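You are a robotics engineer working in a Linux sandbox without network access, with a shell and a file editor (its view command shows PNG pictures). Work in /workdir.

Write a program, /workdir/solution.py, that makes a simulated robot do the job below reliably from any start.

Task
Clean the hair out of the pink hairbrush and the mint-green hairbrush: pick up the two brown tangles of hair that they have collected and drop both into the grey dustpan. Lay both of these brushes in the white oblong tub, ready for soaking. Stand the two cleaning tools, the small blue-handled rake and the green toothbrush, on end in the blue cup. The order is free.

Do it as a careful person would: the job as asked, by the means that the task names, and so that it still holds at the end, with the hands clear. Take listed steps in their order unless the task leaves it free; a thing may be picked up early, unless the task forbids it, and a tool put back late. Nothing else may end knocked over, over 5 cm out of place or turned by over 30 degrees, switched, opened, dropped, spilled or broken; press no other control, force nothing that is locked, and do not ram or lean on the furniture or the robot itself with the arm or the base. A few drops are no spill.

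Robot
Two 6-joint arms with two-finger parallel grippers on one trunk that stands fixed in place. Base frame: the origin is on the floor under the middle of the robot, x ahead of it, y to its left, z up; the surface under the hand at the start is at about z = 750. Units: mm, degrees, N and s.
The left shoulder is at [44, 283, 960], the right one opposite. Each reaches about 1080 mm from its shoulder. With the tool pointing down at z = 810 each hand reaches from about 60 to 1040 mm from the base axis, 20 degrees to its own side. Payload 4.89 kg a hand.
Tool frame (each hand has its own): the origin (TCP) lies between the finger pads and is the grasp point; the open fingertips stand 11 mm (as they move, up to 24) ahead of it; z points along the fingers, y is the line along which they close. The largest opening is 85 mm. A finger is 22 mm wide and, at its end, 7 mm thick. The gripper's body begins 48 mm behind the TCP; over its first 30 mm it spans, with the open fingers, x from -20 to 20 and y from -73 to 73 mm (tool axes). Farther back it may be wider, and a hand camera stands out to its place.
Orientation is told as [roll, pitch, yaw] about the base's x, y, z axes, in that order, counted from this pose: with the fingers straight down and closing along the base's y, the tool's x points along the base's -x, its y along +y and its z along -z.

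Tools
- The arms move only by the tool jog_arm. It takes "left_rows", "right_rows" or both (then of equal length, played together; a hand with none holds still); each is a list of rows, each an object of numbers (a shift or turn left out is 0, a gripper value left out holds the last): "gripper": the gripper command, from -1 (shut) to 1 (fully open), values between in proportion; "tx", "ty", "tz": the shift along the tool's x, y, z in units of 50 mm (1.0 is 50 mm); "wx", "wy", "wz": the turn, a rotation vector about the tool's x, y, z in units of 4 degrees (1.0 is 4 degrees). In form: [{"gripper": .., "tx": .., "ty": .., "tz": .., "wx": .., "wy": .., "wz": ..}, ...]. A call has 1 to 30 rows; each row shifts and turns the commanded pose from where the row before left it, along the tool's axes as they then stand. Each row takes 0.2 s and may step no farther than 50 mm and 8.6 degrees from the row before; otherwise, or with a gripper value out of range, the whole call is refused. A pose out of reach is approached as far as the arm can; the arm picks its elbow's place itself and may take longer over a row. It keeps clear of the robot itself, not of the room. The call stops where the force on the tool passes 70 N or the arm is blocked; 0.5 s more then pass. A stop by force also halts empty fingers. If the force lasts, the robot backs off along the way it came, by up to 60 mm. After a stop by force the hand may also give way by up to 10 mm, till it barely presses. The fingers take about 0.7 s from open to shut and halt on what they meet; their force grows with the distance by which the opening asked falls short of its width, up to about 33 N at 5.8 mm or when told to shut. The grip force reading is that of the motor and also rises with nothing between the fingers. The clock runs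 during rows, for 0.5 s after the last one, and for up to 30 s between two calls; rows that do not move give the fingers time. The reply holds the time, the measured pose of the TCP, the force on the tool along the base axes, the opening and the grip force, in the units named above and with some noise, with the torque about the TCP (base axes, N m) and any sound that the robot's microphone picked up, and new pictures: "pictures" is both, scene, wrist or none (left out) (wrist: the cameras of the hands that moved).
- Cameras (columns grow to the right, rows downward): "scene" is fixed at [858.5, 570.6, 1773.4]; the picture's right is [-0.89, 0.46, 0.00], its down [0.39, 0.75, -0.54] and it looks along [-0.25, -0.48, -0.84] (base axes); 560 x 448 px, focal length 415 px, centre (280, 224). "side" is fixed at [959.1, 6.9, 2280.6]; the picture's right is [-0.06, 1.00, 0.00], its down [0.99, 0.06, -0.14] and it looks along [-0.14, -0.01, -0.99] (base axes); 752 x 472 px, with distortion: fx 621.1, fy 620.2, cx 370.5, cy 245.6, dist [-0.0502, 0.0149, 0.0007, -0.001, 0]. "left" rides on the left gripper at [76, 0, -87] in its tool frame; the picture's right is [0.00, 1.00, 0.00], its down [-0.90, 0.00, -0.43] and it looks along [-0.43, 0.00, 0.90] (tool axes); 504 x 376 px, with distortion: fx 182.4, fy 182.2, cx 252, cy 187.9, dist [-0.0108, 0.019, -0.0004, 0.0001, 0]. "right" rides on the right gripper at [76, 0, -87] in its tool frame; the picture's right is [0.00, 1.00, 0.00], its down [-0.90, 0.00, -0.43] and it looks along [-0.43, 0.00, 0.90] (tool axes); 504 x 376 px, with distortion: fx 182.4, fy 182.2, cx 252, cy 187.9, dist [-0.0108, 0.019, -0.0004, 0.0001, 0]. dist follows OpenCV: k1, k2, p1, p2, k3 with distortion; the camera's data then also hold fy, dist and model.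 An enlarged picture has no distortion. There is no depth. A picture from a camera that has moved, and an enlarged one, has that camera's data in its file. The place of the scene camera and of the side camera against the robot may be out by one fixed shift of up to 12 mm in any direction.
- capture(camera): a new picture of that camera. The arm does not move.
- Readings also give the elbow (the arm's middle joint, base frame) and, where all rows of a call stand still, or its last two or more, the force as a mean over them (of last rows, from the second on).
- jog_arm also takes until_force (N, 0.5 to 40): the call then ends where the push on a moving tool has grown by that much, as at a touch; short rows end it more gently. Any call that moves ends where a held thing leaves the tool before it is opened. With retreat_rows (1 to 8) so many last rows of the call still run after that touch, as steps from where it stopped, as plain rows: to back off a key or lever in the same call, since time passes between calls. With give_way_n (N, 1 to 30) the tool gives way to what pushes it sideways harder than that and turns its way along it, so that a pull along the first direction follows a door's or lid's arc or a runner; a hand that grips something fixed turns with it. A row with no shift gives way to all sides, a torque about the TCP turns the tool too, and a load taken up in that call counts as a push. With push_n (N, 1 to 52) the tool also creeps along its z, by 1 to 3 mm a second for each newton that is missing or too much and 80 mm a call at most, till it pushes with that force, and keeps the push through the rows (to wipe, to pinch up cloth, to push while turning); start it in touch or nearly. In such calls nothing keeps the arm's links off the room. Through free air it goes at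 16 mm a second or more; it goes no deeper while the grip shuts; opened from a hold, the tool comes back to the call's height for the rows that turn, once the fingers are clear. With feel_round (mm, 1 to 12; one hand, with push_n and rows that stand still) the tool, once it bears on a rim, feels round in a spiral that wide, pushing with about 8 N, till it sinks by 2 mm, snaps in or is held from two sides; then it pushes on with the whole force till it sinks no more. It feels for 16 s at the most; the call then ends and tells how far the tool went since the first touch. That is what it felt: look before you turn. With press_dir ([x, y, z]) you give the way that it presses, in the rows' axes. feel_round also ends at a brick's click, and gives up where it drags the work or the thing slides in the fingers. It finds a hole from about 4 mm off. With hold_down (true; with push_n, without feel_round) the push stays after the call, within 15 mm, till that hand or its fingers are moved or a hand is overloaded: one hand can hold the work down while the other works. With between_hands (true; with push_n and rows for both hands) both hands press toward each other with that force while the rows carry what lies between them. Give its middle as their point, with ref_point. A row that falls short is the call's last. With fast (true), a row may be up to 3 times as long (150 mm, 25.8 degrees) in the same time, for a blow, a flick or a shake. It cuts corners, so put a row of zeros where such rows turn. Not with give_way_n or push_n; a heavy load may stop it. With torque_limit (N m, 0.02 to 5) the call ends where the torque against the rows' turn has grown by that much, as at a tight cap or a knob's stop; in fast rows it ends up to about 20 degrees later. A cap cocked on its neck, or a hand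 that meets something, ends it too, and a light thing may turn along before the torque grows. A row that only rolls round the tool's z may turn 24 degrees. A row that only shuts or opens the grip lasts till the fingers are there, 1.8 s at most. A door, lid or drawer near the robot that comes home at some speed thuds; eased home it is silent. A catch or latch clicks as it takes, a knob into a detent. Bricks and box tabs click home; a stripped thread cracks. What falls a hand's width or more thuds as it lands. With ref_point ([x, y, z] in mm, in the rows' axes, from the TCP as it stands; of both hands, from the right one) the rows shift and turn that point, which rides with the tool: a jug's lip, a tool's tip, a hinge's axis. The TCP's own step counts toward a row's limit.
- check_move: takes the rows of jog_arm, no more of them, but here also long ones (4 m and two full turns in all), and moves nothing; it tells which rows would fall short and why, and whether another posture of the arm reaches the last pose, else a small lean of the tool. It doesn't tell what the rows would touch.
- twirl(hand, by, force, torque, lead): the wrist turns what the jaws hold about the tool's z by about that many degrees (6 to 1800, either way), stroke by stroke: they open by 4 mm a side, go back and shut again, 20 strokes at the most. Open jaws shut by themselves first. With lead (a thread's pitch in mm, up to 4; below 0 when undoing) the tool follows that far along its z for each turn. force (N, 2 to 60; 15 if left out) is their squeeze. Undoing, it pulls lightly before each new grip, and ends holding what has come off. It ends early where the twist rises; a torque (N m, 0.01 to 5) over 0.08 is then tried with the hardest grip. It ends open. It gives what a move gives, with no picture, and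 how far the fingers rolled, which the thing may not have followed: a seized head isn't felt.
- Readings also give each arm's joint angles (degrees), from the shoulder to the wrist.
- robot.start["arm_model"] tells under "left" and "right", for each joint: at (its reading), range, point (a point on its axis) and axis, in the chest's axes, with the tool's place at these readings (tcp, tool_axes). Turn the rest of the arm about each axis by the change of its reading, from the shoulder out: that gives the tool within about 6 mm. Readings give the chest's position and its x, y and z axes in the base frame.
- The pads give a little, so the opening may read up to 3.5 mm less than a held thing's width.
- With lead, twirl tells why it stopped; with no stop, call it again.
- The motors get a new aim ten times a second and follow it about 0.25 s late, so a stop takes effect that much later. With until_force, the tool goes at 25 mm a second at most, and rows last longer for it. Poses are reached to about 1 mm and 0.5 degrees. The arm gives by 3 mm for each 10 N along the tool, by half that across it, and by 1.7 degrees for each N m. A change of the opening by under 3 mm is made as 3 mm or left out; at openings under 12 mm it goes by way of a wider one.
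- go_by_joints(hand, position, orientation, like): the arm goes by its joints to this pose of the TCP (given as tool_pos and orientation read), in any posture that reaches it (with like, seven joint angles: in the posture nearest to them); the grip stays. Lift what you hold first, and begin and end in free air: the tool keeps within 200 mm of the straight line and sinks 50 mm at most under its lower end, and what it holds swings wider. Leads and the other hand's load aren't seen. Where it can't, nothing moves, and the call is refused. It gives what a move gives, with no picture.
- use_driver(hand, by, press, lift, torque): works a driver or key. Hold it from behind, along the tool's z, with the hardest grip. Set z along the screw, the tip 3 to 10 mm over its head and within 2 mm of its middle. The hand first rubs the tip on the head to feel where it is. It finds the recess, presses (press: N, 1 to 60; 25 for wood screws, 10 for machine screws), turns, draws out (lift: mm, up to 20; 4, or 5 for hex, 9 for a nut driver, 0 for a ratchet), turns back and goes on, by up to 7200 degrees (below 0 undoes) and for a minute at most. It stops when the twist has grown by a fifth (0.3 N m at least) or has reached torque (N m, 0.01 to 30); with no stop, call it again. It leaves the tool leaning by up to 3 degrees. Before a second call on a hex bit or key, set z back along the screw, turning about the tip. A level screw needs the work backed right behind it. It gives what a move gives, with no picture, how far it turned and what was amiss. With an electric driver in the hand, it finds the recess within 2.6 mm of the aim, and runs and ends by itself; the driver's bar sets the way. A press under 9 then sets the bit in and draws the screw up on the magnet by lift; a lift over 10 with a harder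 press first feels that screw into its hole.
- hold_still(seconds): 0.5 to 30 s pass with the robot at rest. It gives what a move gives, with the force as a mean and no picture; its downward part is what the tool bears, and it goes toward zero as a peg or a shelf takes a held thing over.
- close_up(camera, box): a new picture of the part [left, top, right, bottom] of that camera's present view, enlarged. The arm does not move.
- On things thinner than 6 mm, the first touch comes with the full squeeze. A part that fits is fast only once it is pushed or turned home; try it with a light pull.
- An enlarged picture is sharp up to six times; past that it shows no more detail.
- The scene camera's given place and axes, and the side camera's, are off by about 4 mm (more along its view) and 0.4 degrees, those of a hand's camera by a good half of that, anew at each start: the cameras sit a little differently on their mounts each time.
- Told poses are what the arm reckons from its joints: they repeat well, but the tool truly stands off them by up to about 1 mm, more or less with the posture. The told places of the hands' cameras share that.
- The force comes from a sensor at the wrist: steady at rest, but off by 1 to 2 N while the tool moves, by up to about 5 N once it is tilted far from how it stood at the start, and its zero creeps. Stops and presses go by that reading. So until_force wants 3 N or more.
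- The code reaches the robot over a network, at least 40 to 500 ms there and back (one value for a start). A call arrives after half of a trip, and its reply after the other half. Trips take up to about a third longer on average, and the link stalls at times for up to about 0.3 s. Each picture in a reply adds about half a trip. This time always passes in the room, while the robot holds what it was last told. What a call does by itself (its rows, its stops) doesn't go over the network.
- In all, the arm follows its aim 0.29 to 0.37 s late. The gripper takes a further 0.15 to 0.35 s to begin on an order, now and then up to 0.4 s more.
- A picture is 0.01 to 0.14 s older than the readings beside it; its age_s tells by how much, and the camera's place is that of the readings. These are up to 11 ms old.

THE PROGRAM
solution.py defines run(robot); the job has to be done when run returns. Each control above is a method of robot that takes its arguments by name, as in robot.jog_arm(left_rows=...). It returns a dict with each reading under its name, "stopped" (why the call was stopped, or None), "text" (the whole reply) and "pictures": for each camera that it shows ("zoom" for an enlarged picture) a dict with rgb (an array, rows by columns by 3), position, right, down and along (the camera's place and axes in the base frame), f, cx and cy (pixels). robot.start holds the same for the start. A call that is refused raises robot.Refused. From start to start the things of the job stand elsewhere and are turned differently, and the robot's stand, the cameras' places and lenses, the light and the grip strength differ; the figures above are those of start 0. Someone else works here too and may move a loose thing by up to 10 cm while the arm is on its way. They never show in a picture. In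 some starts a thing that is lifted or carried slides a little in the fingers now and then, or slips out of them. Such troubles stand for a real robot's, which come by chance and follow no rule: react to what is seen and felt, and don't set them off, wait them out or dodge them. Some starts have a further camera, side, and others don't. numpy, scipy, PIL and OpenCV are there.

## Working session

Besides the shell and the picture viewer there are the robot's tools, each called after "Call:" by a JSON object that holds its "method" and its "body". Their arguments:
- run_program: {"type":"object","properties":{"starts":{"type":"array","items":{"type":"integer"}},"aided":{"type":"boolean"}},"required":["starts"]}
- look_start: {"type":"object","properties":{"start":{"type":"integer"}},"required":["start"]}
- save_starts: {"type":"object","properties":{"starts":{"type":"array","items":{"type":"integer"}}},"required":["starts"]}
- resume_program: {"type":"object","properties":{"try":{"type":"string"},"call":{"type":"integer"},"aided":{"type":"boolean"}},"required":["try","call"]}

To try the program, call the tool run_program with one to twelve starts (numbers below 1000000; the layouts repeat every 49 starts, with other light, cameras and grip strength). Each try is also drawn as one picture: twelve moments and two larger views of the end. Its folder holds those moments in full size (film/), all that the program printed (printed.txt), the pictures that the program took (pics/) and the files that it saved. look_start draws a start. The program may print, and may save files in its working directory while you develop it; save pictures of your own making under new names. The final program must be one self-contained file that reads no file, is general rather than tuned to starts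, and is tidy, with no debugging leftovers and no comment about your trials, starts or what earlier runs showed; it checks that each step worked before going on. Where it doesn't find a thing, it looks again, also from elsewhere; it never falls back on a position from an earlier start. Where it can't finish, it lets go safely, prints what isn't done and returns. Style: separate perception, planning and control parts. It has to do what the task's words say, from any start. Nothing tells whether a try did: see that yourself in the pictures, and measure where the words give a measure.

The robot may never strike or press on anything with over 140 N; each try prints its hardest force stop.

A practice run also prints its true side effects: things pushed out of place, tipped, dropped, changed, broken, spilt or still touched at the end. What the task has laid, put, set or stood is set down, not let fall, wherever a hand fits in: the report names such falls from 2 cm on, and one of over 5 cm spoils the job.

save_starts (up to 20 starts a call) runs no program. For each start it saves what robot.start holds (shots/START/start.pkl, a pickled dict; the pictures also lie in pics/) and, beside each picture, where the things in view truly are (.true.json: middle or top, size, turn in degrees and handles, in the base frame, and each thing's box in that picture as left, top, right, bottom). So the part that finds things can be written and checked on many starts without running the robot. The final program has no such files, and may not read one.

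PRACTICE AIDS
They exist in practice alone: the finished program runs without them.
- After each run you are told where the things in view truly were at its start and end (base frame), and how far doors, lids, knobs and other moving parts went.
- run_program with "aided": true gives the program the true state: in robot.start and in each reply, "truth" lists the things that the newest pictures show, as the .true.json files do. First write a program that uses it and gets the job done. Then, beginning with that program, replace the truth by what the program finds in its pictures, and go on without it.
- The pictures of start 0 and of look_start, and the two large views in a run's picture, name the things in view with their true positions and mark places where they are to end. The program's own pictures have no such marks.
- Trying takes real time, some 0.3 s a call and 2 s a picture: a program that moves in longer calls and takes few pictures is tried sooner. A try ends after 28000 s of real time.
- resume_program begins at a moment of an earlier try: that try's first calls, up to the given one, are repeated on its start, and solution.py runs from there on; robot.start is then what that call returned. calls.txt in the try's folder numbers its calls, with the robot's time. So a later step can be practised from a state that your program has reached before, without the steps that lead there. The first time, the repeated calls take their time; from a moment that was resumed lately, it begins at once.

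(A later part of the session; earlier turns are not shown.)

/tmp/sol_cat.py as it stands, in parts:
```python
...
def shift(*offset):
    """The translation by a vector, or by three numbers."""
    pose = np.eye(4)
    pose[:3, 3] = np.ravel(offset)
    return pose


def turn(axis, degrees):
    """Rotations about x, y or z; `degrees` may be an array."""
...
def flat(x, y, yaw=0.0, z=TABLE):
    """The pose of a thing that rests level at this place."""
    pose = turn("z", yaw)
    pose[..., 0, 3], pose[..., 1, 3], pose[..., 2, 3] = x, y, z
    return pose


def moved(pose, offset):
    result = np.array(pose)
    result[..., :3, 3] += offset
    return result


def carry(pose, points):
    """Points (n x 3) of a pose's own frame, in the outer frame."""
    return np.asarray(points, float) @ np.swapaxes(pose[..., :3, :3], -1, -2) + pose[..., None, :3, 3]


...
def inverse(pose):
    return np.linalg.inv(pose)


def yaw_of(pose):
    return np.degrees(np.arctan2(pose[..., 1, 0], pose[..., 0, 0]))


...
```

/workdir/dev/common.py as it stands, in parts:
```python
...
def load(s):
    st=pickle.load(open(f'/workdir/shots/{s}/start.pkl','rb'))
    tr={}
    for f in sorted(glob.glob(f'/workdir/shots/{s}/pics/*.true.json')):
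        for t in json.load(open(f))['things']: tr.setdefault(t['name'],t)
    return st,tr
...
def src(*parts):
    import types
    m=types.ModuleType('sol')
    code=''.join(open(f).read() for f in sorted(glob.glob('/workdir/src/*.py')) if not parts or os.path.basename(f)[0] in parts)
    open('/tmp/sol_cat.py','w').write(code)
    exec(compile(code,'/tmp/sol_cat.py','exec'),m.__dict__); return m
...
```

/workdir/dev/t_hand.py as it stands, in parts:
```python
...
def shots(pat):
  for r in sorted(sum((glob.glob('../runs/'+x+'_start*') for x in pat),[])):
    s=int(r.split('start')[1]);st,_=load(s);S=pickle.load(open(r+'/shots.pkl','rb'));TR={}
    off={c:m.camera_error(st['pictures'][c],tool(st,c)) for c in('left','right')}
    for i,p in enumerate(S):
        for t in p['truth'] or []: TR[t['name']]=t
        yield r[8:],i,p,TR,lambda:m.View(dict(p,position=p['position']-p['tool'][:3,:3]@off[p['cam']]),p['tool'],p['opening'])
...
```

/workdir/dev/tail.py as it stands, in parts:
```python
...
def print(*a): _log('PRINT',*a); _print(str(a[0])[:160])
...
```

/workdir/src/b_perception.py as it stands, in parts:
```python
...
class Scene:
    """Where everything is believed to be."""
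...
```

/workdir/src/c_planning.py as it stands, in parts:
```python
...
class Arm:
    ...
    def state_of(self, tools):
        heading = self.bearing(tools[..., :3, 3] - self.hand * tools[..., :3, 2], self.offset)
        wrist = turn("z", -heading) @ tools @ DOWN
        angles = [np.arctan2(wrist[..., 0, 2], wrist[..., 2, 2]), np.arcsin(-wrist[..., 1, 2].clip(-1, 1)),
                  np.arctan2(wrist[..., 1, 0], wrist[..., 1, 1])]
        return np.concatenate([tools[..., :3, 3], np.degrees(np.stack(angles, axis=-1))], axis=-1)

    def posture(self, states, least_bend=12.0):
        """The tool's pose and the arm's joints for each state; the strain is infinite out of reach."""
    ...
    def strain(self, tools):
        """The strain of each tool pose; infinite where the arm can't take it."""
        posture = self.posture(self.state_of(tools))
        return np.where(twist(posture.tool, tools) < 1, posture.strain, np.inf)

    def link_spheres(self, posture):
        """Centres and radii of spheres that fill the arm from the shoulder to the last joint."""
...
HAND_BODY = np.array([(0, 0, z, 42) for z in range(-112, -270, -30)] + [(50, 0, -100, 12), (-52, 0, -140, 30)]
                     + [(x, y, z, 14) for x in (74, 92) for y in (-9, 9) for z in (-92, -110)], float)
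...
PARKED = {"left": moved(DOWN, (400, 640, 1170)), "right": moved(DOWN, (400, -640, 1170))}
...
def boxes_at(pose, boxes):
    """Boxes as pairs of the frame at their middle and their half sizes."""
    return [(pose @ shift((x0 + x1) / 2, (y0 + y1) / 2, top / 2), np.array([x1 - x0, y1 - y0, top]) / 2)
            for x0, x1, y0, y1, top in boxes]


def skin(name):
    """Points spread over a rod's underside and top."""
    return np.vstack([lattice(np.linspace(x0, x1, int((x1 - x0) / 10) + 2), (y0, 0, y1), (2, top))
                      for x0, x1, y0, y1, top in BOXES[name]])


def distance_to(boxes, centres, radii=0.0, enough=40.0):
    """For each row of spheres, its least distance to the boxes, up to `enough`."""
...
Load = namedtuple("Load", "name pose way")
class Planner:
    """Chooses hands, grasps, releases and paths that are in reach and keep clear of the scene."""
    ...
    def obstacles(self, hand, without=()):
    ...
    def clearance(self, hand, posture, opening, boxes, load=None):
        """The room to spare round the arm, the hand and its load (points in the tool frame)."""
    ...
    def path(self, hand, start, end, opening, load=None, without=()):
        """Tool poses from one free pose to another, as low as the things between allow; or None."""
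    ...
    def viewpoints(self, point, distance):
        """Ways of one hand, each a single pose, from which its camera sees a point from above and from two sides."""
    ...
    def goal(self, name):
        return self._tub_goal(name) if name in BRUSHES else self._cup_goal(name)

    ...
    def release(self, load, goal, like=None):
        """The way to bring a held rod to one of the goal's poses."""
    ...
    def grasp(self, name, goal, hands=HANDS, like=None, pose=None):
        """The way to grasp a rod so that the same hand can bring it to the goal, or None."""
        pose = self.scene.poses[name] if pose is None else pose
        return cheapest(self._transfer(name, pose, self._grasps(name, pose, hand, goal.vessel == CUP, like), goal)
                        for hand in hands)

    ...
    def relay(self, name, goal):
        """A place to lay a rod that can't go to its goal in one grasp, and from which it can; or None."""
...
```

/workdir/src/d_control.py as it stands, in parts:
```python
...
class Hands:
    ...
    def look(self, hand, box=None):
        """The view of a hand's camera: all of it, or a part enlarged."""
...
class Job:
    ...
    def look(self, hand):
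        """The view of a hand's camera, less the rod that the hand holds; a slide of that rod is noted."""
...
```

```bash
cd /workdir/dev; cat build.sh lg.sh; cat tail.py 2>/dev/null; ls; cat t_hand.py | head -50; cat sh.py; cat common.py
```

```text
#!/bin/bash
cd /workdir; cat src/[a-z]_*.py > solution.py
for f in "$@"; do cat dev/$f.py >> solution.py; done
python3 -c "import ast;ast.parse(open('solution.py').read())"; date
#!/bin/bash
# usage: lg.sh run from to
awk -v a=$2 -v b=$3 '$1>=a && $1<=b' /workdir/runs/$1/log.txt | grep -v " survey \|/park\|survey/" | sed -E 's/^ *([0-9.]+) +[0-9]+ +/\1 /; s/hairbrush//; s/the commanded pose is now the measured one//; s/ jog / /; s/, / /g; s/\/home_in//' | cut -c1-${4:-190}


# ---------------- development harness ----------------
import pickle, time, sys, traceback
_N={PINK:PINK,MINT:MINT,RAKE:'brush-cleaning rake',TOOTHBRUSH:'old toothbrush',TUB:'soaking tub',DUSTPAN:'dustpan',CUP:'plastic cup'}
_L=[];_S=[];_T={};_J=[None];_t0=time.time()
def _log(*a):
    j=_J[0]; _L.append('%6.1f %4.0f '%(j.hands.reading['t'] if j else 0,time.time()-_t0)+' '.join(str(x) for x in a))
_print=print
def print(*a): _log('PRINT',*a); _print(str(a[0])[:160])
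def _stack(): return '/'.join(f.name for f in traceback.extract_stack() if f.name in('survey','pinch','drop_in_dustpan','draw_nearer','pick_up','put_down','leave_in_cup','let_go_safely','home_in','park','feel','withdraw','hover','search','search_tangles','look_into_cup'))
def _short(t): return (t.get('centre',t.get('top')),t.get('yaw'),t.get('tilt'))
class _Spy:
    def __init__(s,r): s._r=r; s.start=r.start; s.Refused=r.Refused; s.n=0
    def __getattr__(s,name):
        def call(**kw):
            r=getattr(s._r,name)(**kw); s.n+=1; j=_J[0]
            if name in('capture','close_up'):
                p=dict(list(r['pictures'].values())[0]);h=kw['camera']
                p.update(cam=h,truth=r.get('truth'),tag=_stack(),call=s.n,load=(j.load.way.hand,j.load.name,j.load.pose) if j.load else None,poses=dict(j.scene.poses),counter=j.scene.counter)
                if h in HANDS: p.update(tool=j.hands.tool(h),opening=j.hands.opening(h))
                p['rgb']=np.asarray(p['rgb'],np.uint8); _S.append(p)
                _log('#%d'%s.n,name,h,p['tag'],'shot',len(_S)-1)
                for t in r.get('truth') or []:
                    o=_T.get(t['name'])
                    if 'top' in t and o: t=dict(t,centre=t['top'][:2]+[787.])
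                    if o and np.abs(np.subtract(_short(o)[0],_short(t)[0]))[:2 if 'tub' in t['name'] else 3].max()>2: _log('      TRUTH',t['name'],_short(t))
                    _T[t['name']]=t
            else:
                h='left' if 'left_rows' in kw else 'right'; rows=kw.get(h+'_rows',[])
                _log('#%d'%s.n,name[:3],h[0],len(rows),_stack(),r[h+'_tool_pos'],[round(x) for x in r[h+'_orientation']],'w',r[h+'_gripper_width'],'F',r[h+'_wrist_force'],r['stopped'] or '',*[(k,v) for k,v in r.items() if 'sound' in k or 'heard' in k or 'micro' in k])
            return r
        return call
def _err(name,pose):
    t=_T.get(_N[name])
    if not t: return ''
    c=_short(t)[0]; d=inverse(flat(c[0],c[1],0 if name==CUP else t['yaw']+180*(name==TOOTHBRUSH)))@pose; per={TUB:180,CUP:1e-9}.get(name,360)
    return 'err %.1f %.1f %.1f'%(d[0,3],d[1,3],(yaw_of(d)+per/2)%per-per/2)
_locate=locate
def locate(views,name,*a,**k):
    f=_locate(views,name,*a,**k); pose,score=f
    if sys._getframe(1).f_code.co_name!='is_unmoved': _log('      locate',name,pose[:3,3].round(),round(yaw_of(pose)),'score %.2f'%score,_err(name,pose))
    return f
_lp=locate_propped
def locate_propped(views,name,*a,**k):
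    f=_lp(views,name,*a,**k); pose,score=f; _log('      propped',name,pose[:3,3].round(),round(yaw_of(pose)),'pitch %d'%np.degrees(np.arcsin(-pose[2,0])),'score %.2f'%score,_err(name,pose)); return f
_fih=slid_pose
def slid_pose(view,name,tool,held,*a):
    pose=_fih(view,name,tool,held,*a)
    if pose is None: return pose
    d=inverse(held)@pose; t=_T.get(_N[name])
    e='' if not t else 'tilt true %d fit %d'%(t['tilt'],np.degrees(np.arccos((tool@pose)[2,2])))
    _log('      SLID',name,d[:3,3].round(1),'pitch %.1f'%np.degrees(np.arctan2(d[0,2],d[0,0])),e); return pose
_ft=Scene.find_tangles
def _ft2(s,*a,**k):
    f=_ft(s,*a,**k); _log('      tangles',[(t.point.round().astype(int).tolist(),*t[1:]) for t in f],'true',[np.int_(_T[n]['centre']).tolist() for n in _T if 'tangle' in n]); return f
Scene.find_tangles=_ft2
_ji=Job.__init__
def _ji2(s,r): _ji(s,r); _J[0]=s; _log('camera',{h:e.round(1).tolist() for h,e in s.hands.camera_errors.items()})
Job.__init__=_ji2
_run=run
def run(robot):
    try: _run(_Spy(robot))
    except BaseException: _log(traceback.format_exc()); raise
    finally:
        open('log.txt','w').write('\n'.join(_L)+'\n'); pickle.dump(_S,open('shots.pkl','wb'))
_sl=Scene.is_unmoved
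def _sl2(s,v,n):
    r=_sl(s,v,n)
    if not r: _log('      MOVED',n)
    return r
Scene.is_unmoved=_sl2
_fs=Scene.find_standing
def _fs2(s,v):
    _fs(s,v); _log('      standing',{n:round(yaw_of(p)) for n,p in s.standing.items()})
Scene.find_standing=_fs2
build.sh
common.py
e1.py
e2.py
e3.py
e4.py
e5.py
e6.py
e7.py
ed.py
exp1.py
keys.py
lg.sh
lib0.py
lint.py
mkexp.py
sh.py
t2.py
t3.py
t_cal.py
t_cal0.py
t_cal2.py
t_conf.py
t_hand.py
t_plan.py
t_prof.py
t_slide.py
t_still.py
t_survey.py
tail.py
from common import *
from scipy.spatial.transform import Rotation as R
import time
m=src('a','b');rng=np.random.default_rng(0);E={}
def tool(st,c):
    T=m.shift(st[c+'_tool_pos']);T[:3,:3]=R.from_euler('xyz',st[c+'_orientation'],degrees=True).as_matrix();return T@m.DOWN
def shots(pat):
  for r in sorted(sum((glob.glob('../runs/'+x+'_start*') for x in pat),[])):
    s=int(r.split('start')[1]);st,_=load(s);S=pickle.load(open(r+'/shots.pkl','rb'));TR={}
    off={c:m.camera_error(st['pictures'][c],tool(st,c)) for c in('left','right')}
    for i,p in enumerate(S):
        for t in p['truth'] or []: TR[t['name']]=t
        yield r[8:],i,p,TR,lambda:m.View(dict(p,position=p['position']-p['tool'][:3,:3]@off[p['cam']]),p['tool'],p['opening'])
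if __name__=='__main__':
  for r,i,p,TR,V in shots(['012']):
    if p['tag'] in('put_down/home_in','put_down/descend'):
        _,n,held=p['load'];v=V();T=p['tool'];o=[];H=m.ROD[n].half_length;ends=[(-H,0,0),(H,0,0)]
        pv=m.shift(0,0,18)
        for a,sw in((0,0),(8,0),(-8,0),(25,0),(-25,0),(0,10),(0,-10),(0,25)):
            f=m.fit_in_hand(v,n,T,pv@m.turn('y',sw)@m.inverse(pv)@held@m.shift(a,0,0))
            o.append(np.linalg.norm(m.carry(f.pose,ends)-m.carry(held,ends),axis=1).max())
            if not a and not sw: s0=f.score
        print(r[4:],i,n[:4],'head' if held[0,0]>0 else 'tail','%.2f'%s0,np.round(o).astype(int),round(TR[NAMES[n]]['tilt']-np.degrees(np.arccos((T@held)[2,2].clip(-1,1)))))
#!/usr/bin/env python3
# sh.py cols run:i,j,k ...
import sys;sys.path.insert(0,'/workdir/dev')
from common import *
ims=[]
for a in sys.argv[2:]:
    r,ix=a.split(':');S=pickle.load(open(f'/workdir/runs/{r}/shots.pkl','rb'))
    for i in ix.split(','):
        im=np.ascontiguousarray(S[int(i)]['rgb']).astype(np.float32); im=np.clip(255*(im/np.percentile(im,99.5))**0.75,0,255).astype(np.uint8)
        cv2.putText(im,f'{r} {i}',(4,14),0,0.5,(255,255,0),1); ims.append(im)
if os.path.exists('/workdir/viz/s.png'): os.remove('/workdir/viz/s.png')
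sheet(ims,int(sys.argv[1]),'/workdir/viz/s.png',min(1,1600/(504*int(sys.argv[1]))))
import pickle, json, glob, numpy as np, cv2, os
def load(s):
    st=pickle.load(open(f'/workdir/shots/{s}/start.pkl','rb'))
    tr={}
    for f in sorted(glob.glob(f'/workdir/shots/{s}/pics/*.true.json')):
        for t in json.load(open(f))['things']: tr.setdefault(t['name'],t)
    return st,tr
def sheet(ims,cols,path,scale=1):
    h=max(i.shape[0] for i in ims); w=max(i.shape[1] for i in ims)
    rows=(len(ims)+cols-1)//cols
    o=np.zeros((rows*h,cols*w,3),np.uint8)
    for k,i in enumerate(ims):
        if i.ndim==2: i=np.dstack([i]*3)
        o[k//cols*h:k//cols*h+i.shape[0],k%cols*w:k%cols*w+i.shape[1]]=i
    if scale!=1: o=cv2.resize(o,None,fx=scale,fy=scale,interpolation=cv2.INTER_AREA if scale<1 else cv2.INTER_CUBIC)
    cv2.imwrite(path,o[...,::-1])
def proj(p,X):
    d=np.asarray(X,float)-p['position']; z=d@p['along']
    return np.stack([p['cx']+p['f']*(d@p['right'])/z,p['cy']+p['f']*(d@p['down'])/z],-1)
def rect(p,c,yaw,z,L,W,res):
    a=np.radians(yaw); u,v=np.meshgrid(np.arange(-L,L+1e-6,res),np.arange(W,-W-1e-6,-res))
    X=np.dstack([c[0]+u*np.cos(a)-v*np.sin(a),c[1]+u*np.sin(a)+v*np.cos(a),np.full(u.shape,z)])
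    m=(proj(p,X)-0.5).astype(np.float32)
    im=p['rgb'].astype(np.float32); im=im/np.median(im.reshape(-1,3)/(im.mean(2).reshape(-1,1)+1e-3),0)
    ok=cv2.remap(np.ones(im.shape[:2],np.float32),m,None,cv2.INTER_LINEAR)
    return cv2.remap(im,m,None,cv2.INTER_CUBIC),ok
def grid(im,L,W,res,step=10):
    im=np.clip(im,0,255).astype(np.uint8).copy()
    for x in range(-L//step*step,L+1,step):
        for y in range(-W//step*step,W+1,step):
            cv2.circle(im,(int(round((x+L)/res)),int(round((W-y)/res))),2 if x%50==0 and y%50==0 else 0,(255,255,0) if (x or y) else (255,0,0),-1)
    return im
NAMES={'pink hairbrush':'pink hairbrush','mint hairbrush':'mint hairbrush','rake':'brush-cleaning rake','toothbrush':'old toothbrush','tub':'soaking tub','dustpan':'dustpan','cup':'plastic cup'}
def src(*parts):
    import types
    m=types.ModuleType('sol')
    code=''.join(open(f).read() for f in sorted(glob.glob('/workdir/src/*.py')) if not parts or os.path.basename(f)[0] in parts)
    open('/tmp/sol_cat.py','w').write(code)
    exec(compile(code,'/tmp/sol_cat.py','exec'),m.__dict__); return m
def err(m,n,pose,t):
    c=t.get('centre',t.get('top')); d=(m.inverse(m.flat(c[0],c[1],t['yaw'] if n!='cup' else 0))@pose)
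    per={'tub':180,'cup':1e-9}.get(n,360)
    return d[0,3],d[1,3],(m.yaw_of(d)+per/2)%per-per/2
```

```bash
cd /workdir/runs; for s in 1 4; do echo == $s; grep -n "PRINT" 013_start$s/log.txt | cut -c1-200 | head -20; done; ls 013_start1
```

```text
== 1
38:  38.0   88 PRINT hair tangle: the brush came up with the hair
92:  98.7  229 PRINT hair tangle: the fingers met more than hair
155: 171.9  364 PRINT rake: the cup has moved
234: 271.5  576 PRINT rake: the cup has moved
349: 415.1  895 PRINT hair tangle: no way to the pink hairbrush
412: 504.0 1043 PRINT hair tangle: no way to the pink hairbrush
489: 598.7 1193 PRINT hair tangle: no way to the pink hairbrush
517: 632.2 1242 PRINT hair tangle: no way to the pink hairbrush
545: 666.9 1298 PRINT hair tangle: no way to the pink hairbrush
604: 743.5 1453 PRINT toothbrush: the toothbrush is no longer where it was
795: 994.1 1935 PRINT Not done: hair tangle, pink hairbrush
== 4
197: 245.9  636 PRINT toothbrush: no free path
224: 287.3  720 PRINT survey: the arm fell short
225: 287.3  720 PRINT toothbrush: the toothbrush was not found
247: 319.2  787 PRINT survey: the arm fell short
248: 319.2  787 PRINT toothbrush: the toothbrush was not found
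270: 351.9  855 PRINT survey: the arm fell short
271: 351.9  855 PRINT toothbrush: the toothbrush was not found
293: 382.8  921 PRINT survey: the arm fell short
294: 382.8  921 PRINT toothbrush: the toothbrush was not found
316: 414.3  984 PRINT survey: the arm fell short
317: 414.3  984 PRINT toothbrush: the toothbrush was not found
339: 445.9 1045 PRINT survey: the arm fell short
340: 445.9 1045 PRINT toothbrush: the toothbrush was not found
362: 472.9 1096 PRINT survey: the arm fell short
364: 477.8 1102 PRINT Not done: toothbrush
calls.txt
film
film.png
log.txt
pics
printed.txt
shots.pkl
solution.py
```

```bash
cd /workdir/dev; awk '$1>=222 && $1<=320' ../runs/013_start4/log.txt | cut -c1-190
```

```text
 225.0  589 #118 capture right put_down/leave_in_cup/look_into_cup shot 41
 225.0  589       TRUTH brush-cleaning rake ([490.0, -245.0, 808.0], -39.0, 113)
 225.0  590 #119 close_up right put_down/leave_in_cup/look_into_cup shot 42
 225.0  594 #120 jog r 3 put_down/leave_in_cup/look_into_cup [487.5, -169.5, 1059.8] [0, 0, 21] w 85.1 F [-0.2, 0.0, 0.2] 
 227.5  595 #121 capture right put_down/leave_in_cup/look_into_cup shot 43
 227.5  597 #122 close_up right put_down/leave_in_cup/look_into_cup shot 44
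 227.5  600 #123 jog r 4 put_down/leave_in_cup/look_into_cup [543.7, -319.8, 1060.0] [0, 0, 21] w 85.1 F [-0.1, 0.1, 0.0] 
 230.2  602 #124 capture right put_down/leave_in_cup/look_into_cup shot 45
 230.2  603 #125 close_up right put_down/leave_in_cup/look_into_cup shot 46
 230.2  604       locate cup [ 498. -251.  750.] -14 score 1.04 err 1.5 -0.0 -0.0
 230.2  604       standing {'rake': -44}
 230.2  614 #126 jog r 21 pick_up/home_in [322.7, 210.3, 880.4] [0, 0, -174] w 85.1 F [0.0, 0.1, 0.0] 
 236.9  615 #127 capture right pick_up/home_in shot 47
 236.9  616       locate toothbrush [302. 210. 750.] 6 score 0.89 err 0.3 1.3 -0.0
 236.9  620 #128 jog r 5 pick_up/home_in/hover [320.2, 211.8, 798.7] [0, 0, -174] w 34.9 F [0.0, 0.0, 0.2] 
 239.1  621 #129 capture right pick_up/home_in shot 48
 239.1  626 #130 jog r 6 pick_up/feel [320.0, 212.6, 773.5] [0, 0, -174] w 34.9 F [-0.3, -0.1, 1.2] 
 241.5  628 #131 jog r 1 pick_up [319.9, 212.8, 774.6] [0, 0, -174] w 14.4 F [-0.7, 0.7, 2.9] 
 243.0  635 #132 jog r 7 pick_up/withdraw [319.6, 211.6, 877.8] [0, 0, -174] w 14.4 F [-0.2, 0.2, -0.7] 
 245.9  636 PRINT toothbrush: no free path
 245.9  638 #133 jog r 1 let_go_safely [319.9, 212.6, 877.9] [0, 0, -174] w 14.4 F [-0.3, -0.5, -0.6] 
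 247.2  642 #134 jog r 5 let_go_safely/hover [319.8, 211.7, 799.5] [0, 0, -174] w 14.4 F [-0.1, -0.1, 0.4] 
 248.8  646 #135 jog r 6 let_go_safely/feel [319.9, 211.9, 774.9] [0, 0, -174] w 14.4 F [0.1, 0.3, 1.2] stopped in row 6 (right hand): the force on the tool changed by as much as was asked; 
 251.0  649 #136 jog r 1 let_go_safely [319.9, 211.9, 774.9] [0, 0, -174] w 35.2 F [-0.2, 0.4, 0.7] 
 252.2  652 #137 jog r 7 let_go_safely/withdraw [320.4, 213.1, 879.1] [0, 0, -174] w 35.2 F [-0.4, 0.2, 0.4] 
 254.3  660 #138 jog r 24 survey [468.2, -171.4, 1222.1] [0, 1, 0] w 84.8 F [0.1, 0.5, 0.1] 
 259.8  662 #139 close_up right survey shot 49
 259.8  666 #140 jog r 7 survey [760.8, -169.1, 1222.8] [0, -14, 0] w 85.1 F [0.1, 0.3, 0.1] 
 262.1  667 #141 close_up right survey shot 50
 262.1  672 #142 jog l 7 survey [470.9, 361.2, 1223.0] [0, 1, 0] w 85.1 F [0.1, 1.0, 0.7] 
 265.1  673 #143 close_up left survey shot 51
 265.1  676 #144 jog l 7 survey [759.3, 358.9, 1223.8] [0, -14, 0] w 85.1 F [-0.5, 0.1, 1.2] 
 267.4  678 #145 close_up left survey shot 52
 267.4  680       locate tub [694. 301. 750.] 0 score 1.02 err -3.0 -0.2 0.3
 267.4  682       locate dustpan [383. -11. 750.] -90 score 0.99 err -1.1 2.8 0.3
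 267.4  682       locate cup [ 498. -252.  750.] -2 score 1.05 err 1.3 -0.5 -0.0
 267.4  684       locate mint hairbrush [695. 339. 750.] -1 score 0.71 err 2.3 -2.1 -1.0
 267.4  685       locate pink hairbrush [695. 261. 750.] 1 score 0.64 err 3.8 0.6 2.3
 267.4  687       locate rake [ 500. -200.  750.] 84 score 0.31 err -20.4 40.8 123.3
 267.4  688       locate toothbrush [302. 208. 750.] 7 score 0.92 err 0.3 -1.4 0.2
 267.4  688       tangles [([359, -76, 760], 'dustpan'), ([430, -55, 760], 'dustpan'), ([509, -591, 756], None)] true [[428, -55, 759], [357, -78, 759]]
 267.4  707 #146 jog l 10 survey/search/park [400.7, 640.5, 1168.0] [0, 0, 0] w 85.1 F [-0.4, 0.9, 0.9] 
 280.7  715 #147 jog r 15 survey/search [326.8, 272.3, 1012.6] [0, 0, 69] w 84.8 F [-0.2, -0.2, -0.3] 
 285.2  716 #148 capture right survey/search shot 53
 285.2  717 #149 close_up right survey/search shot 54
 285.2  720 #150 jog r 3 survey/search [299.8, 267.4, 1011.3] [0, 0, 69] w 84.8 F [-0.1, -0.3, 0.3] 
 287.3  720 PRINT survey: the arm fell short
 287.3  720 PRINT toothbrush: the toothbrush was not found
 287.3  725 #151 jog r 13 survey [470.8, -230.3, 1221.1] [0, 1, 0] w 84.8 F [0.1, 0.5, 0.1] 
 290.6  726 #152 close_up right survey shot 55
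 290.6  730 #153 jog r 7 survey [761.3, -229.6, 1223.6] [0, -14, 0] w 84.8 F [-0.1, 0.4, -0.7] 
 293.1  731 #154 close_up right survey shot 56
 293.1  735 #155 jog l 8 survey [469.1, 299.8, 1223.8] [0, 1, 0] w 85.1 F [-0.2, 1.0, 0.6] 
 295.5  737 #156 close_up left survey shot 57
 295.5  740 #157 jog l 7 survey [760.8, 299.4, 1223.3] [0, -14, 0] w 85.1 F [-0.1, 0.1, 1.6] 
 297.8  741 #158 close_up left survey shot 58
 297.8  743       locate tub [694. 301. 750.] 0 score 0.95 err -3.0 -0.1 0.4
 297.8  748       locate dustpan [383. -10. 750.] -90 score 0.96 err -1.5 3.4 0.2
 297.8  749       locate cup [ 498. -251.  750.] -3 score 1.01 err 1.4 -0.3 0.0
 297.8  750       locate mint hairbrush [697. 338. 750.] -1 score 0.61 err 3.7 -3.0 -1.3
 297.8  753       locate pink hairbrush [694. 259. 750.] 0 score 0.84 err 3.1 -0.6 1.3
 297.8  754       locate rake [ 498. -193.  750.] 88 score 0.32 err -26.4 45.6 127.2
 297.8  755       locate toothbrush [303. 207. 750.] 7 score 0.92 err 0.5 -2.5 0.3
 297.8  755       tangles [([359, -76, 760], 'dustpan'), ([431, -55, 760], 'dustpan'), ([513, -634, 756], None)] true [[428, -55, 759], [357, -78, 759]]
 297.8  775 #159 jog l 11 survey/search/park [400.1, 639.4, 1168.8] [0, -1, 0] w 85.1 F [0.1, 0.5, 1.0] 
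 313.9  782 #160 jog r 16 survey/search [325.4, 270.3, 1009.6] [0, 0, 69] w 84.8 F [0.1, 0.0, 0.0] 
 317.9  784 #161 capture right survey/search shot 59
 317.9  785 #162 close_up right survey/search shot 60
 317.9  787 #163 jog r 2 survey/search [300.4, 265.3, 1010.2] [0, 0, 69] w 84.8 F [0.2, -0.2, 0.4] 
 319.2  787 PRINT survey: the arm fell short
 319.2  787 PRINT toothbrush: the toothbrush was not found
 319.2  792 #164 jog r 14 survey [469.9, -290.9, 1222.3] [0, 1, 0] w 84.8 F [0.1, 0.5, -0.4] 
```

```bash
cd /workdir/dev; sed -n 148,153p ../runs/013_start4/calls.txt | cut -c1-400; cat t_plan.py; python3 - <<'E'
from common import *
m=src()
st,_=load(4)
S=pickle.load(open('../runs/013_start4/shots.pkl','rb'))
p=S[48]
sc=m.Scene(); sc.poses=dict(p['poses']); sc.counter=p['counter']
pl=m.Planner(st,sc)
print({k:v[:3,3].round() for k,v in sc.poses.items()})
for w in pl.viewpoints(np.array([302,208,750.]),260): print(w.hand,w.look[:3,3].round(),w.cost)
print(pl.arms['right'].base, pl.arms['left'].base, pl.arms['left'].ranges)
print(st['arm_model']['left'])
E
```

```text
148 285.3 s capture
149 285.4 s close_up
150 287.3 s jog_arm
151 290.6 s jog_arm
152 290.7 s close_up
153 293.1 s jog_arm
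from common import *
import time,sys
m=src()
def scene_of(s):
    st,tr=load(s); sc=m.Scene()
    for n,k in NAMES.items():
        c=tr[k].get('centre',tr[k].get('top')); sc.poses[n]=m.flat(c[0],c[1],tr[k]['yaw']+180*(n=='toothbrush'))
    sc.counter,score=m.locate_counter([m.View(st['pictures'][c]) for c in('left','right','side')])
    sc.tangles=[m.Tangle(np.array(tr['round hair tangle']['centre']),m.PINK),m.Tangle(np.array(tr['long hair tangle']['centre']),m.MINT)]
    return st,sc
def d(w): return 'None' if w is None else '%s t%d c%d'%(w.hand[0],np.degrees(np.arccos(-w.touch[2,2].clip(-1,1))).round(),w.cost)
if __name__=='__main__':
  for s in map(int,sys.argv[1:]) if sys.argv[1:] else range(35):
    st,sc=scene_of(s); P=m.Planner(st,sc); o=[]; t0=time.time()
    for t in sc.tangles:
        w=P.pinch(t,0); o.append('T '+d(w)+('' if w else ' drag '+d(P.drag(t.support)[0])))
    sc.tangles=[]
    for n in m.RODS:
        g=P.goal(n); w=P.grasp(n,g); x=n[:4]+' '
        if not w:
            r=P.relay(n,g)
            if r: x+='relay '+d(P.grasp(n,r))+' '; sc.poses[n]=m.moved(r.poses[0],-2*m.UP); w=P.grasp(n,g)
            else: x+='DRAG '+d(P.drag(n)[0])+' '
        if w:
            held=m.inverse(w.touch)@sc.poses[n]; rel=P.release(m.Load(n,held,w),g); x+=d(w)+'>'+d(rel)[2:]
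            del sc.poses[n]
            if P.path(w.hand,w.look,rel.look,20,m.carry(held,m.skin(n))) is None: x+=' NOPATH'
            if n in m.BRUSHES: q=rel.touch@held; sc.poses[n]=m.flat(*q[:2,3],m.yaw_of(q))
            else: sc.standing[n]=None
        else: del sc.poses[n]
        o.append(x)
    print(s,int(sc.counter[0,3]),int(m.yaw_of(sc.counter)),' | '.join(o),'%.0fs'%(time.time()-t0),flush=True)
{'tub': array([692., 302., 750.]), 'dustpan': array([382., -11., 750.]), 'cup': array([ 498., -251.,  750.]), 'toothbrush': array([302., 210., 750.]), 'mint hairbrush': array([694., 338., 750.]), 'pink hairbrush': array([694., 259., 750.])}
right [ 327.  273. 1010.] 0.4155203715830375
right [ 235.  255. 1010.] 0.17955719559801858
right [ 384.  198. 1010.] 0.706212599907574
[  60.  -420.2  960.1] [ 60.  419.8 960.1] [[-166.  166.]
 [ -91.  108.]
 [   4.   -4.]
 [   6.  160.]
 [ -62.  269.]
 [-166.  166.]
 [-171.  171.]]
{'at': [10.33, 0.6, 0.0, 86.9, 87.51, 90.0, 10.32], 'range': [[-170.0, 170.0], [-95.0, 112.0], [0.0, 0.0], [2.0, 164.0], [-66.0, 273.0], [-170.0, 170.0], [-175.0, 175.0]], 'point': [[60.0, 420.0, 0.0], [35.3, 284.2, 0.0], [35.3, 284.2, 0.0], [63.2, 412.3, 425.0], [448.4, 342.1, 442.0], [425.7, 217.2, 442.0], [524.1, 199.2, 342.0]], 'axis': [[0.0, 0.0, -1.0], [0.1793, 0.9838, 0.0], [0.0, 0.0, 0.0], [0.1793, 0.9838, 0.0], [-0.1793, -0.9838, 0.0], [0.9838, -0.1793, 0.0], [0.0, 0.0, 1.0]], 'slides': [False, False, False, False, False, False, False], 'tcp': [524.1, 199.2, 200.0], 'tool_axes': [[-1.0, 0.0002, 0.0], [0.0002, 1.0, 0.0], [0.0, 0.0, -1.0]]}
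```

View /workdir/runs/013_start4/film.png

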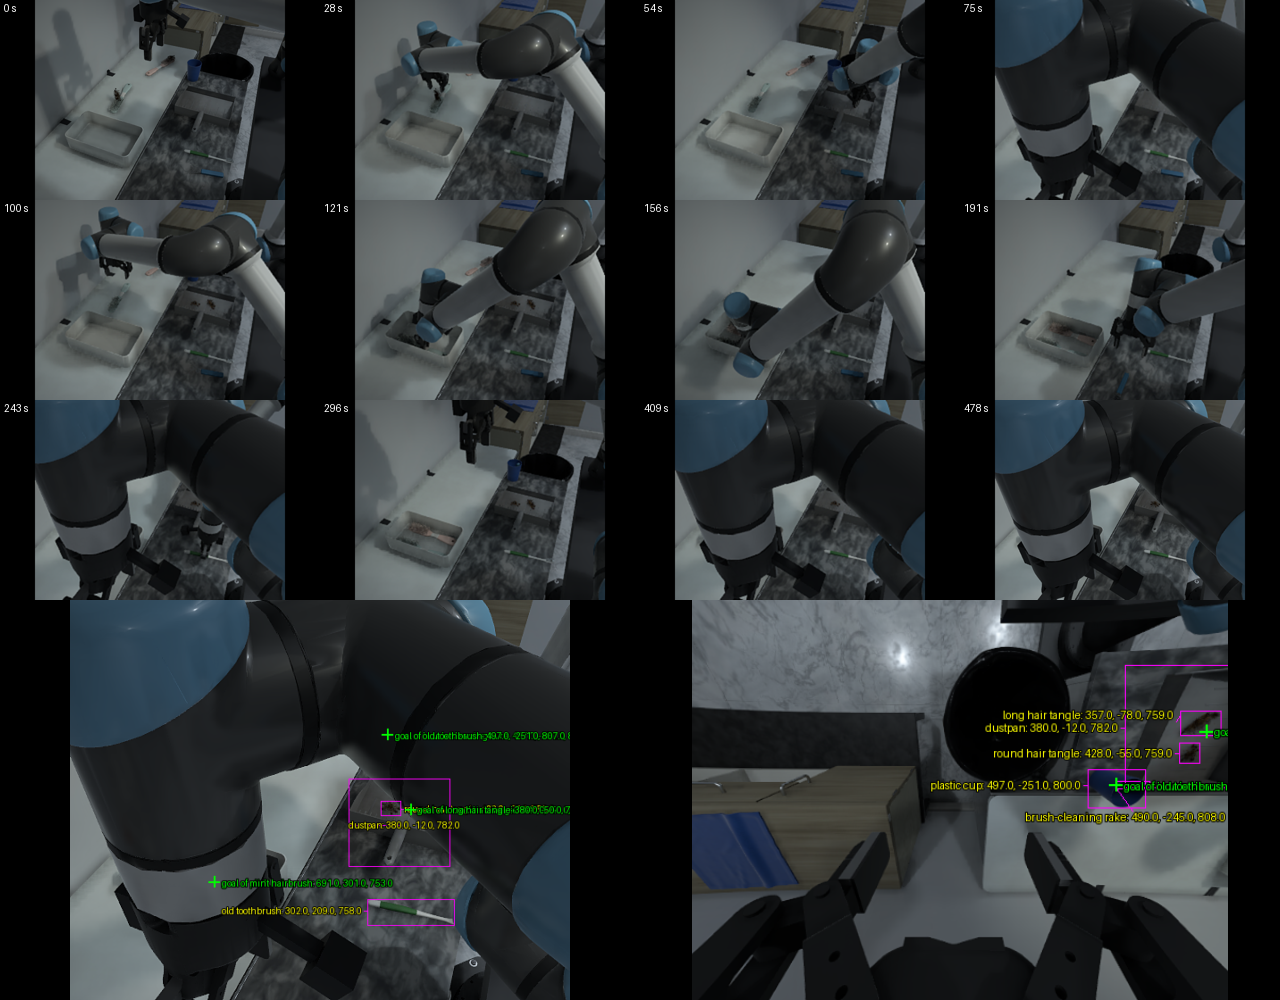

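```bash
cd /workdir/dev; cat > /tmp/a.py <<'E'
import sys;sys.path.insert(0,'/workdir/dev')
from common import *
m=src()
st,_=load(4)
S=pickle.load(open('../runs/013_start4/shots.pkl','rb'))
p=S[48]
sc=m.Scene(); sc.poses=dict(p['poses']); sc.counter=p['counter']
pl=m.Planner(st,sc)
L,R=pl.arms['left'],pl.arms['right']
cl,rl=L.link_spheres(L.posture(L.state_of(m.PARKED['left'])))
print(cl.round()[[0,7,8,17,22,26]])
for xy in((326.8,272.3),(299.8,267.4),(235,255)):
  T=m.moved(m.turn('z',69)@m.DOWN,(*xy,1011))
  po=R.posture(R.state_of(T));cr,rr=R.link_spheres(po)
  cr=np.vstack([cr,m.carry(T,m.HAND_BODY[:,:3])]);rr=np.r_[rr,m.HAND_BODY[:,3]]
  d=np.linalg.norm(cl[:,None]-cr[None],axis=2)-rl[:,None]-rr[None]
  i,j=np.unravel_index(d.argmin(),d.shape);print(xy,d.min(),i,j,cl[i],cr[j], m.distance_to(m.boxes_at(m.flat(0,0),m.ROBOT_BOXES),cr[None],rr,200.))
sc.standing={'rake':sc.poses['cup']@m.turn("z",-30)@m.shift(-17,0,7)@m.turn("y",116)@m.shift(-61,0,-6)}
g=pl.goal('toothbrush');w=pl.grasp('toothbrush',g);print(w.hand,w.look[:3,3],R.state_of(w.look))
held=m.inverse(w.touch)@sc.poses.pop('toothbrush');rel=pl.release(m.Load('toothbrush',held,w),g)
print(R.state_of(np.array([rel.look,rel.above,rel.touch])).round())
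print(pl.path('right',w.look,rel.look,14,m.carry(held,m.skin('toothbrush'))) is None)
T=m.moved(m.turn('z',-174)@m.DOWN,(319.6,211.6,877.8));print(R.state_of(T))
E
python3 /tmp/a.py
```

```text
[[ 166.  338.  960.]
 [ 100.  253. 1371.]
 [  -6.  335. 1371.]
 [ 233.  643. 1412.]
 [ 339.  561. 1412.]
 [ 400.  640. 1412.]]
(326.8, 272.3) 73.89146574082096 5 23 [ 118.8528352   277.04951514 1253.81187388] [ 274.57316092  186.98518148 1253.08016   ] [36.62634341]
(299.8, 267.4) 56.463009265130694 5 24 [ 118.8528352   277.04951514 1253.81187388] [ 266.62732937  209.54845702 1253.08016   ] [46.7314146]
(235, 255) 8.31127171891383 5 25 [ 118.8528352   277.04951514 1253.81187388] [ 220.5888833  224.9313038 1253.08016  ] [72.97799121]Traceback (most recent call last):
  File "/tmp/a.py", line 19, in <module>
    g=pl.goal('toothbrush');w=pl.grasp('toothbrush',g);print(w.hand,w.look[:3,3],R.state_of(w.look))
                                                             ^^^^^^
AttributeError: 'NoneType' object has no attribute 'hand'
```

```bash
cd /workdir/dev; cat > /tmp/a.py <<'E'
import sys;sys.path.insert(0,'/workdir/dev')
from common import *
m=src()
st,_=load(4)
S=pickle.load(open('../runs/013_start4/shots.pkl','rb'))
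p=S[48]
sc=m.Scene(); sc.poses=dict(p['poses']); sc.counter=p['counter']
pl=m.Planner(st,sc)
L,R=pl.arms['left'],pl.arms['right']
T=m.moved(m.turn('z',-174)@m.DOWN,(319.6,211.6,877.8));print(R.state_of(T))
tb=sc.poses['toothbrush']
for a in(-45,-30,-15):
  sc.poses['toothbrush']=tb
  q=sc.poses['cup']@m.turn("z",a)@m.shift(-17,0,7)@m.turn("y",116)@m.shift(-61,0,-6)
  for q in (q, sc.poses['cup']@m.turn("z",a+180)@m.shift(-17,0,7)@m.turn("y",116)@m.shift(-61,0,-6)):
    sc.standing={'rake':q};sc.poses['toothbrush']=tb
    g=pl.goal('toothbrush');w=pl.grasp('toothbrush',g);print(m.yaw_of(q),w is None)
    if not w: continue
    print(w.hand,w.look[:3,3],R.state_of(w.look))
    held=m.inverse(w.touch)@sc.poses.pop('toothbrush');rel=pl.release(m.Load('toothbrush',held,w),g)
    print(R.state_of(np.array([rel.look,rel.above,rel.touch])).round())
    print('nopath',pl.path('right',w.look,rel.look,14,m.carry(held,m.skin('toothbrush'))) is None,pl.path('right',T,rel.look,14,m.carry(held,m.skin('toothbrush'))) is None)
E
python3 /tmp/a.py
```

```text
[3.19600000e+02 2.11600000e+02 8.77800000e+02 8.95496081e-15
 1.08048838e-14 1.29651540e+02]
121.26797813759998 True
-58.73202186240001 True
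136.2679781376 True
-43.7320218624 True
151.2679781376 True
-28.732021862400025 True
```

```bash
cd /workdir/dev; cat > /tmp/a.py <<'E'
import sys;sys.path.insert(0,'/workdir/dev')
from common import *
m=src()
st,_=load(4)
S=pickle.load(open('../runs/013_start4/shots.pkl','rb'))
for k in(46,48):
  p=S[k]
  sc=m.Scene(); sc.poses=dict(p['poses']); sc.counter=p['counter']
  pl=m.Planner(st,sc)
  L,R=pl.arms['left'],pl.arms['right']
  T=m.moved(m.turn('z',-174)@m.DOWN,(319.6,211.6,877.8));print(R.state_of(T).round())
  sc.standing={'rake':sc.poses['cup']@m.turn("z",150)@m.shift(-17,0,7)@m.turn("y",116)@m.shift(-61,0,-6)}
  g=pl.goal('toothbrush');r=pl.relay('toothbrush',g);print(r.poses[0][:3,3],m.yaw_of(r.poses[0]))
  w=pl.grasp('toothbrush',r)
  held=m.inverse(w.touch)@sc.poses.pop('toothbrush');rel=pl.release(m.Load('toothbrush',held,w),r)
  print(w.hand,R.state_of(np.array([rel.look,rel.above,rel.touch])).round())
  ld=m.carry(held,m.skin('toothbrush'))
  print('nopath',pl.path('right',w.look,rel.look,14,ld) is None,pl.path('right',T,rel.look,14,ld) is None)
  e=R.state_of(np.array([T,rel.look]));s=np.linspace(*e,12);po=R.posture(s)
  print(po.strain.round(),pl.clearance('right',po,14,pl.obstacles('right'),ld).round())
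E
python3 /tmp/a.py
```

```text
[320. 212. 878.   0.   0. 130.]
[420. 360. 752.] -120.00000000000001
right [[411. 344. 871.  -0.   0.   4.]
 [411. 344. 816.  -0.   0.   4.]
 [411. 344. 776.  -0.   0.   4.]]
nopath True True
[5. 5. 4. 4. 3. 3. 2. 2. 2. 1. 1. 0.] [37. 29. 22. 16. 11.  7.  5.  4.  4.  7.  6.  5.]
[320. 212. 878.   0.   0. 130.]
[420. 360. 752.] -120.00000000000001
right [[411. 344. 871.  -0.   0.   4.]
 [411. 344. 816.  -0.   0.   4.]
 [411. 344. 776.  -0.   0.   4.]]
nopath True True
[5. 5. 4. 4. 3. 3. 2. 2. 2. 1. 1. 0.] [37. 29. 22. 16. 11.  7.  5.  4.  4.  7.  6.  5.]
```

```bash
cd /workdir/dev; ./lg.sh 013_start1 20 175 170 | grep -v "capture\|close_up" | head -90
```

```text
22.5 #10 r 10 pinch [877.5 -4.3 895.1] [0 -15 22] w 85.3 F [1.2 -0.5 0.1] 
26.0 locate mint  [866.  -5. 750.] 27 score 0.89 err 0.9 -3.3 -2.5
26.0 tangles [([894 6 794] 'mint ')] true [[1080 -340 781] [894 8 794]]
26.0 #12 r 4 pinch/hover [886.3 3.7 840.1] [0 -15 18] w 54.4 F [1.6 -0.8 0.7] 
28.9 #14 r 9 pinch/feel [886.4 2.6 801.7] [0 -15 18] w 54.4 F [1.6 -0.3 0.2] 
31.6 #15 r 1 pinch [886.5 2.6 802.2] [0 -15 18] w 0.8 F [1.7 -0.2 3.3] 
33.5 #16 r 7 pinch/withdraw [877.7 -0.0 893.7] [0 -15 17] w 0.8 F [1.7 -0.5 -0.6] 
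35.5 TRUTH long hair tangle ([896.0 6.0 885.0] None None)
35.5 TRUTH mint  ([856.0 -9.0 856.0] 19.0 9)
35.5 MOVED mint 
35.5 locate mint  [776. -66. 750.] 32 score 0.69 err -94.0 -27.6 12.7
35.5 #18 r 4 pinch [892.5 -47.5 894.5] [0 -15 17] w 0.8 F [1.5 -0.6 -0.5] 
38.0 TRUTH long hair tangle ([911.0 -42.0 886.0] None None)
38.0 TRUTH mint  ([871.0 -57.0 857.0] 18.0 11)
38.0 MOVED mint 
38.0 PRINT hair tangle: the brush came up with the hair
38.0 #20 r 2 let_go_safely [877.1 0.1 895.2] [0 -15 18] w 0.4 F [1.8 -0.5 -0.2] 
39.7 #21 r 3 let_go_safely/hover [886.5 3.0 841.1] [0 -15 17] w 0.4 F [1.4 -0.4 -0.3] 
40.9 #22 r 9 let_go_safely/feel [886.4 3.1 804.1] [0 -15 18] w 0.8 F [1.3 -0.6 0.4] stopped in row 9 (right hand): the force on the tool changed by as much as was asked; 
43.6 #23 r 1 let_go_safely [886.4 3.1 804.1] [0 -15 18] w 54.4 F [1.4 -0.6 0.4] 
45.2 #24 r 7 let_go_safely/withdraw [876.9 0.0 893.9] [0 -15 17] w 54.4 F [1.5 -0.2 -0.3] 
50.6 TRUTH long hair tangle ([914.0 4.0 789.0] None None)
50.6 TRUTH mint  ([867.0 -10.0 764.0] 22.0 0)
58.9 locate tub [841. 380. 750.] 54 score 1.09 err 0.8 -1.2 0.2
58.9 locate dustpan [581. -63. 750.] -90 score 0.96 err 0.8 1.0 0.2
58.9 locate cup [ 887. -270.  750.] 0 score 0.98 err 2.1 -2.4 0.0
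58.9 locate mint  [868. -10. 750.] 24 score 0.76 err 0.4 -0.4 1.9
58.9 locate pink  [1041. -261.  750.] -63 score 0.87 err 4.1 2.3 -0.1
58.9 locate rake [533. 400. 750.] -149 score 0.85 err -0.0 -0.6 0.1
58.9 locate toothbrush [478. 180. 750.] 178 score 0.73 err -1.8 0.6 -0.4
58.9 tangles [([915 -2 794] 'mint ') ([1080 -341 780] 'pink hairbrush')] true [[1080 -340 781] [914 4 789]]
80.9 tangles [([915 0 794] 'mint ')] true [[1080 -340 781] [914 4 789]]
87.0 tangles [([1079 -340 780] 'pink ')] true [[1080 -340 781] [914 4 789]]
87.0 #52 r 10 pinch [896.6 -5.5 894.4] [0 -15 14] w 85.3 F [1.5 -0.3 0.3] 
90.2 locate mint  [868.  -9. 750.] 24 score 0.89 err 0.9 0.9 1.6
90.2 tangles [([913 1 794] 'mint ')] true [[1080 -340 781] [914 4 789]]
90.2 #54 r 3 pinch/hover [904.2 -1.2 839.6] [0 -15 13] w 54.4 F [1.2 -0.4 -0.2] 
92.1 #56 r 9 pinch/feel [904.0 -1.8 799.0] [0 -15 14] w 54.4 F [1.5 -0.4 0.0] 
94.8 #57 r 1 pinch [904.1 -2.1 807.0] [0 -15 13] w 9.7 F [0.3 -0.2 12.1] 
96.3 #58 r 1 pinch [904.0 -2.0 806.7] [0 -15 14] w 53.5 F [1.8 -0.5 -0.1] 
98.7 PRINT hair tangle: the fingers met more than hair
98.7 #59 r 6 let_go_safely/withdraw [895.4 -3.3 886.3] [0 -15 14] w 53.5 F [1.9 -0.4 0.1] 
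103.6 TRUTH long hair tangle ([924.0 3.0 787.0] None None)
111.6 locate tub [842. 380. 750.] 54 score 1.08 err 1.1 -1.2 0.3
111.6 locate dustpan [581. -63. 750.] -90 score 0.93 err 0.6 0.6 0.1
111.6 locate cup [ 887. -270.  750.] 4 score 0.94 err 2.0 -2.1 -0.0
111.6 locate mint  [869. -11. 750.] 11 score 0.72 err 0.4 -2.6 -1.0
111.6 locate pink  [1040. -260.  750.] -63 score 0.85 err 2.9 1.3 0.4
111.6 locate rake [533. 399. 750.] -149 score 0.88 err 0.4 -0.0 0.0
111.6 locate toothbrush [476. 181. 750.] 177 score 0.84 err -0.5 0.4 -0.8
111.6 tangles [([739 -636 756] None) ([918 8 794] 'mint ') ([1079 -343 780] 'pink hairbrush')] true [[1080 -340 781] [924 3 787]]
131.2 tangles [([919 4 794] 'mint ')] true [[1080 -340 781] [924 3 787]]
143.7 tangles [([1078 -341 780] 'pink ')] true [[1080 -340 781] [924 3 787]]
147.8 #89 l 9 pick_up [599.6 441.3 877.3] [0 28 31] w 85.3 F [-0.6 1.4 0.1] 
151.1 locate rake [533. 400. 750.] -149 score 0.98 err -0.4 -1.0 0.3
151.1 locate rake [533. 400. 750.] -149 score 1.12 err -0.1 -0.6 0.1
151.1 #92 l 5 pick_up/hover [578.6 426.3 800.4] [0 28 31] w 40.3 F [-1.1 1.2 0.1] 
154.5 #94 l 6 pick_up/feel [577.4 426.3 776.7] [0 28 31] w 40.3 F [-1.5 2.0 0.2] 
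156.8 #95 l 1 pick_up [577.5 426.4 776.8] [0 28 31] w 18.1 F [-1.4 2.2 0.3] 
158.1 #96 l 7 pick_up/withdraw [599.2 440.3 876.8] [0 28 31] w 18.1 F [-1.3 1.5 -0.4] 
160.1 #97 l 16 put_down [861.7 -200.0 1007.9] [0 -40 -30] w 18.1 F [0.9 -0.5 0.5] 
164.0 TRUTH brush-cleaning rake ([864.0 -202.0 950.0] 150.0 72)
164.0 locate cup [ 887. -267.  750.] 11 score 1.05 err 1.5 1.0 -0.0
164.0 #99 l 4 put_down/hover [869.6 -256.1 986.7] [0 -62 -30] w 18.1 F [2.1 -0.6 -0.1] 
166.2 TRUTH brush-cleaning rake ([889.0 -268.0 935.0] -35.0 94)
166.2 #101 l 24 put_down/feel [868.8 -255.7 873.4] [0 -62 -30] w 18.1 F [2.0 -0.8 -0.3] 
171.9 TRUTH brush-cleaning rake ([888.0 -267.0 821.0] -28.0 93)
171.9 MOVED cup
171.9 PRINT rake: the cup has moved
171.9 #103 l 12 let_go_safely/withdraw [862.3 -195.2 1006.9] [0 -40 -30] w 18.1 F [1.4 -1.0 -0.4] 
```

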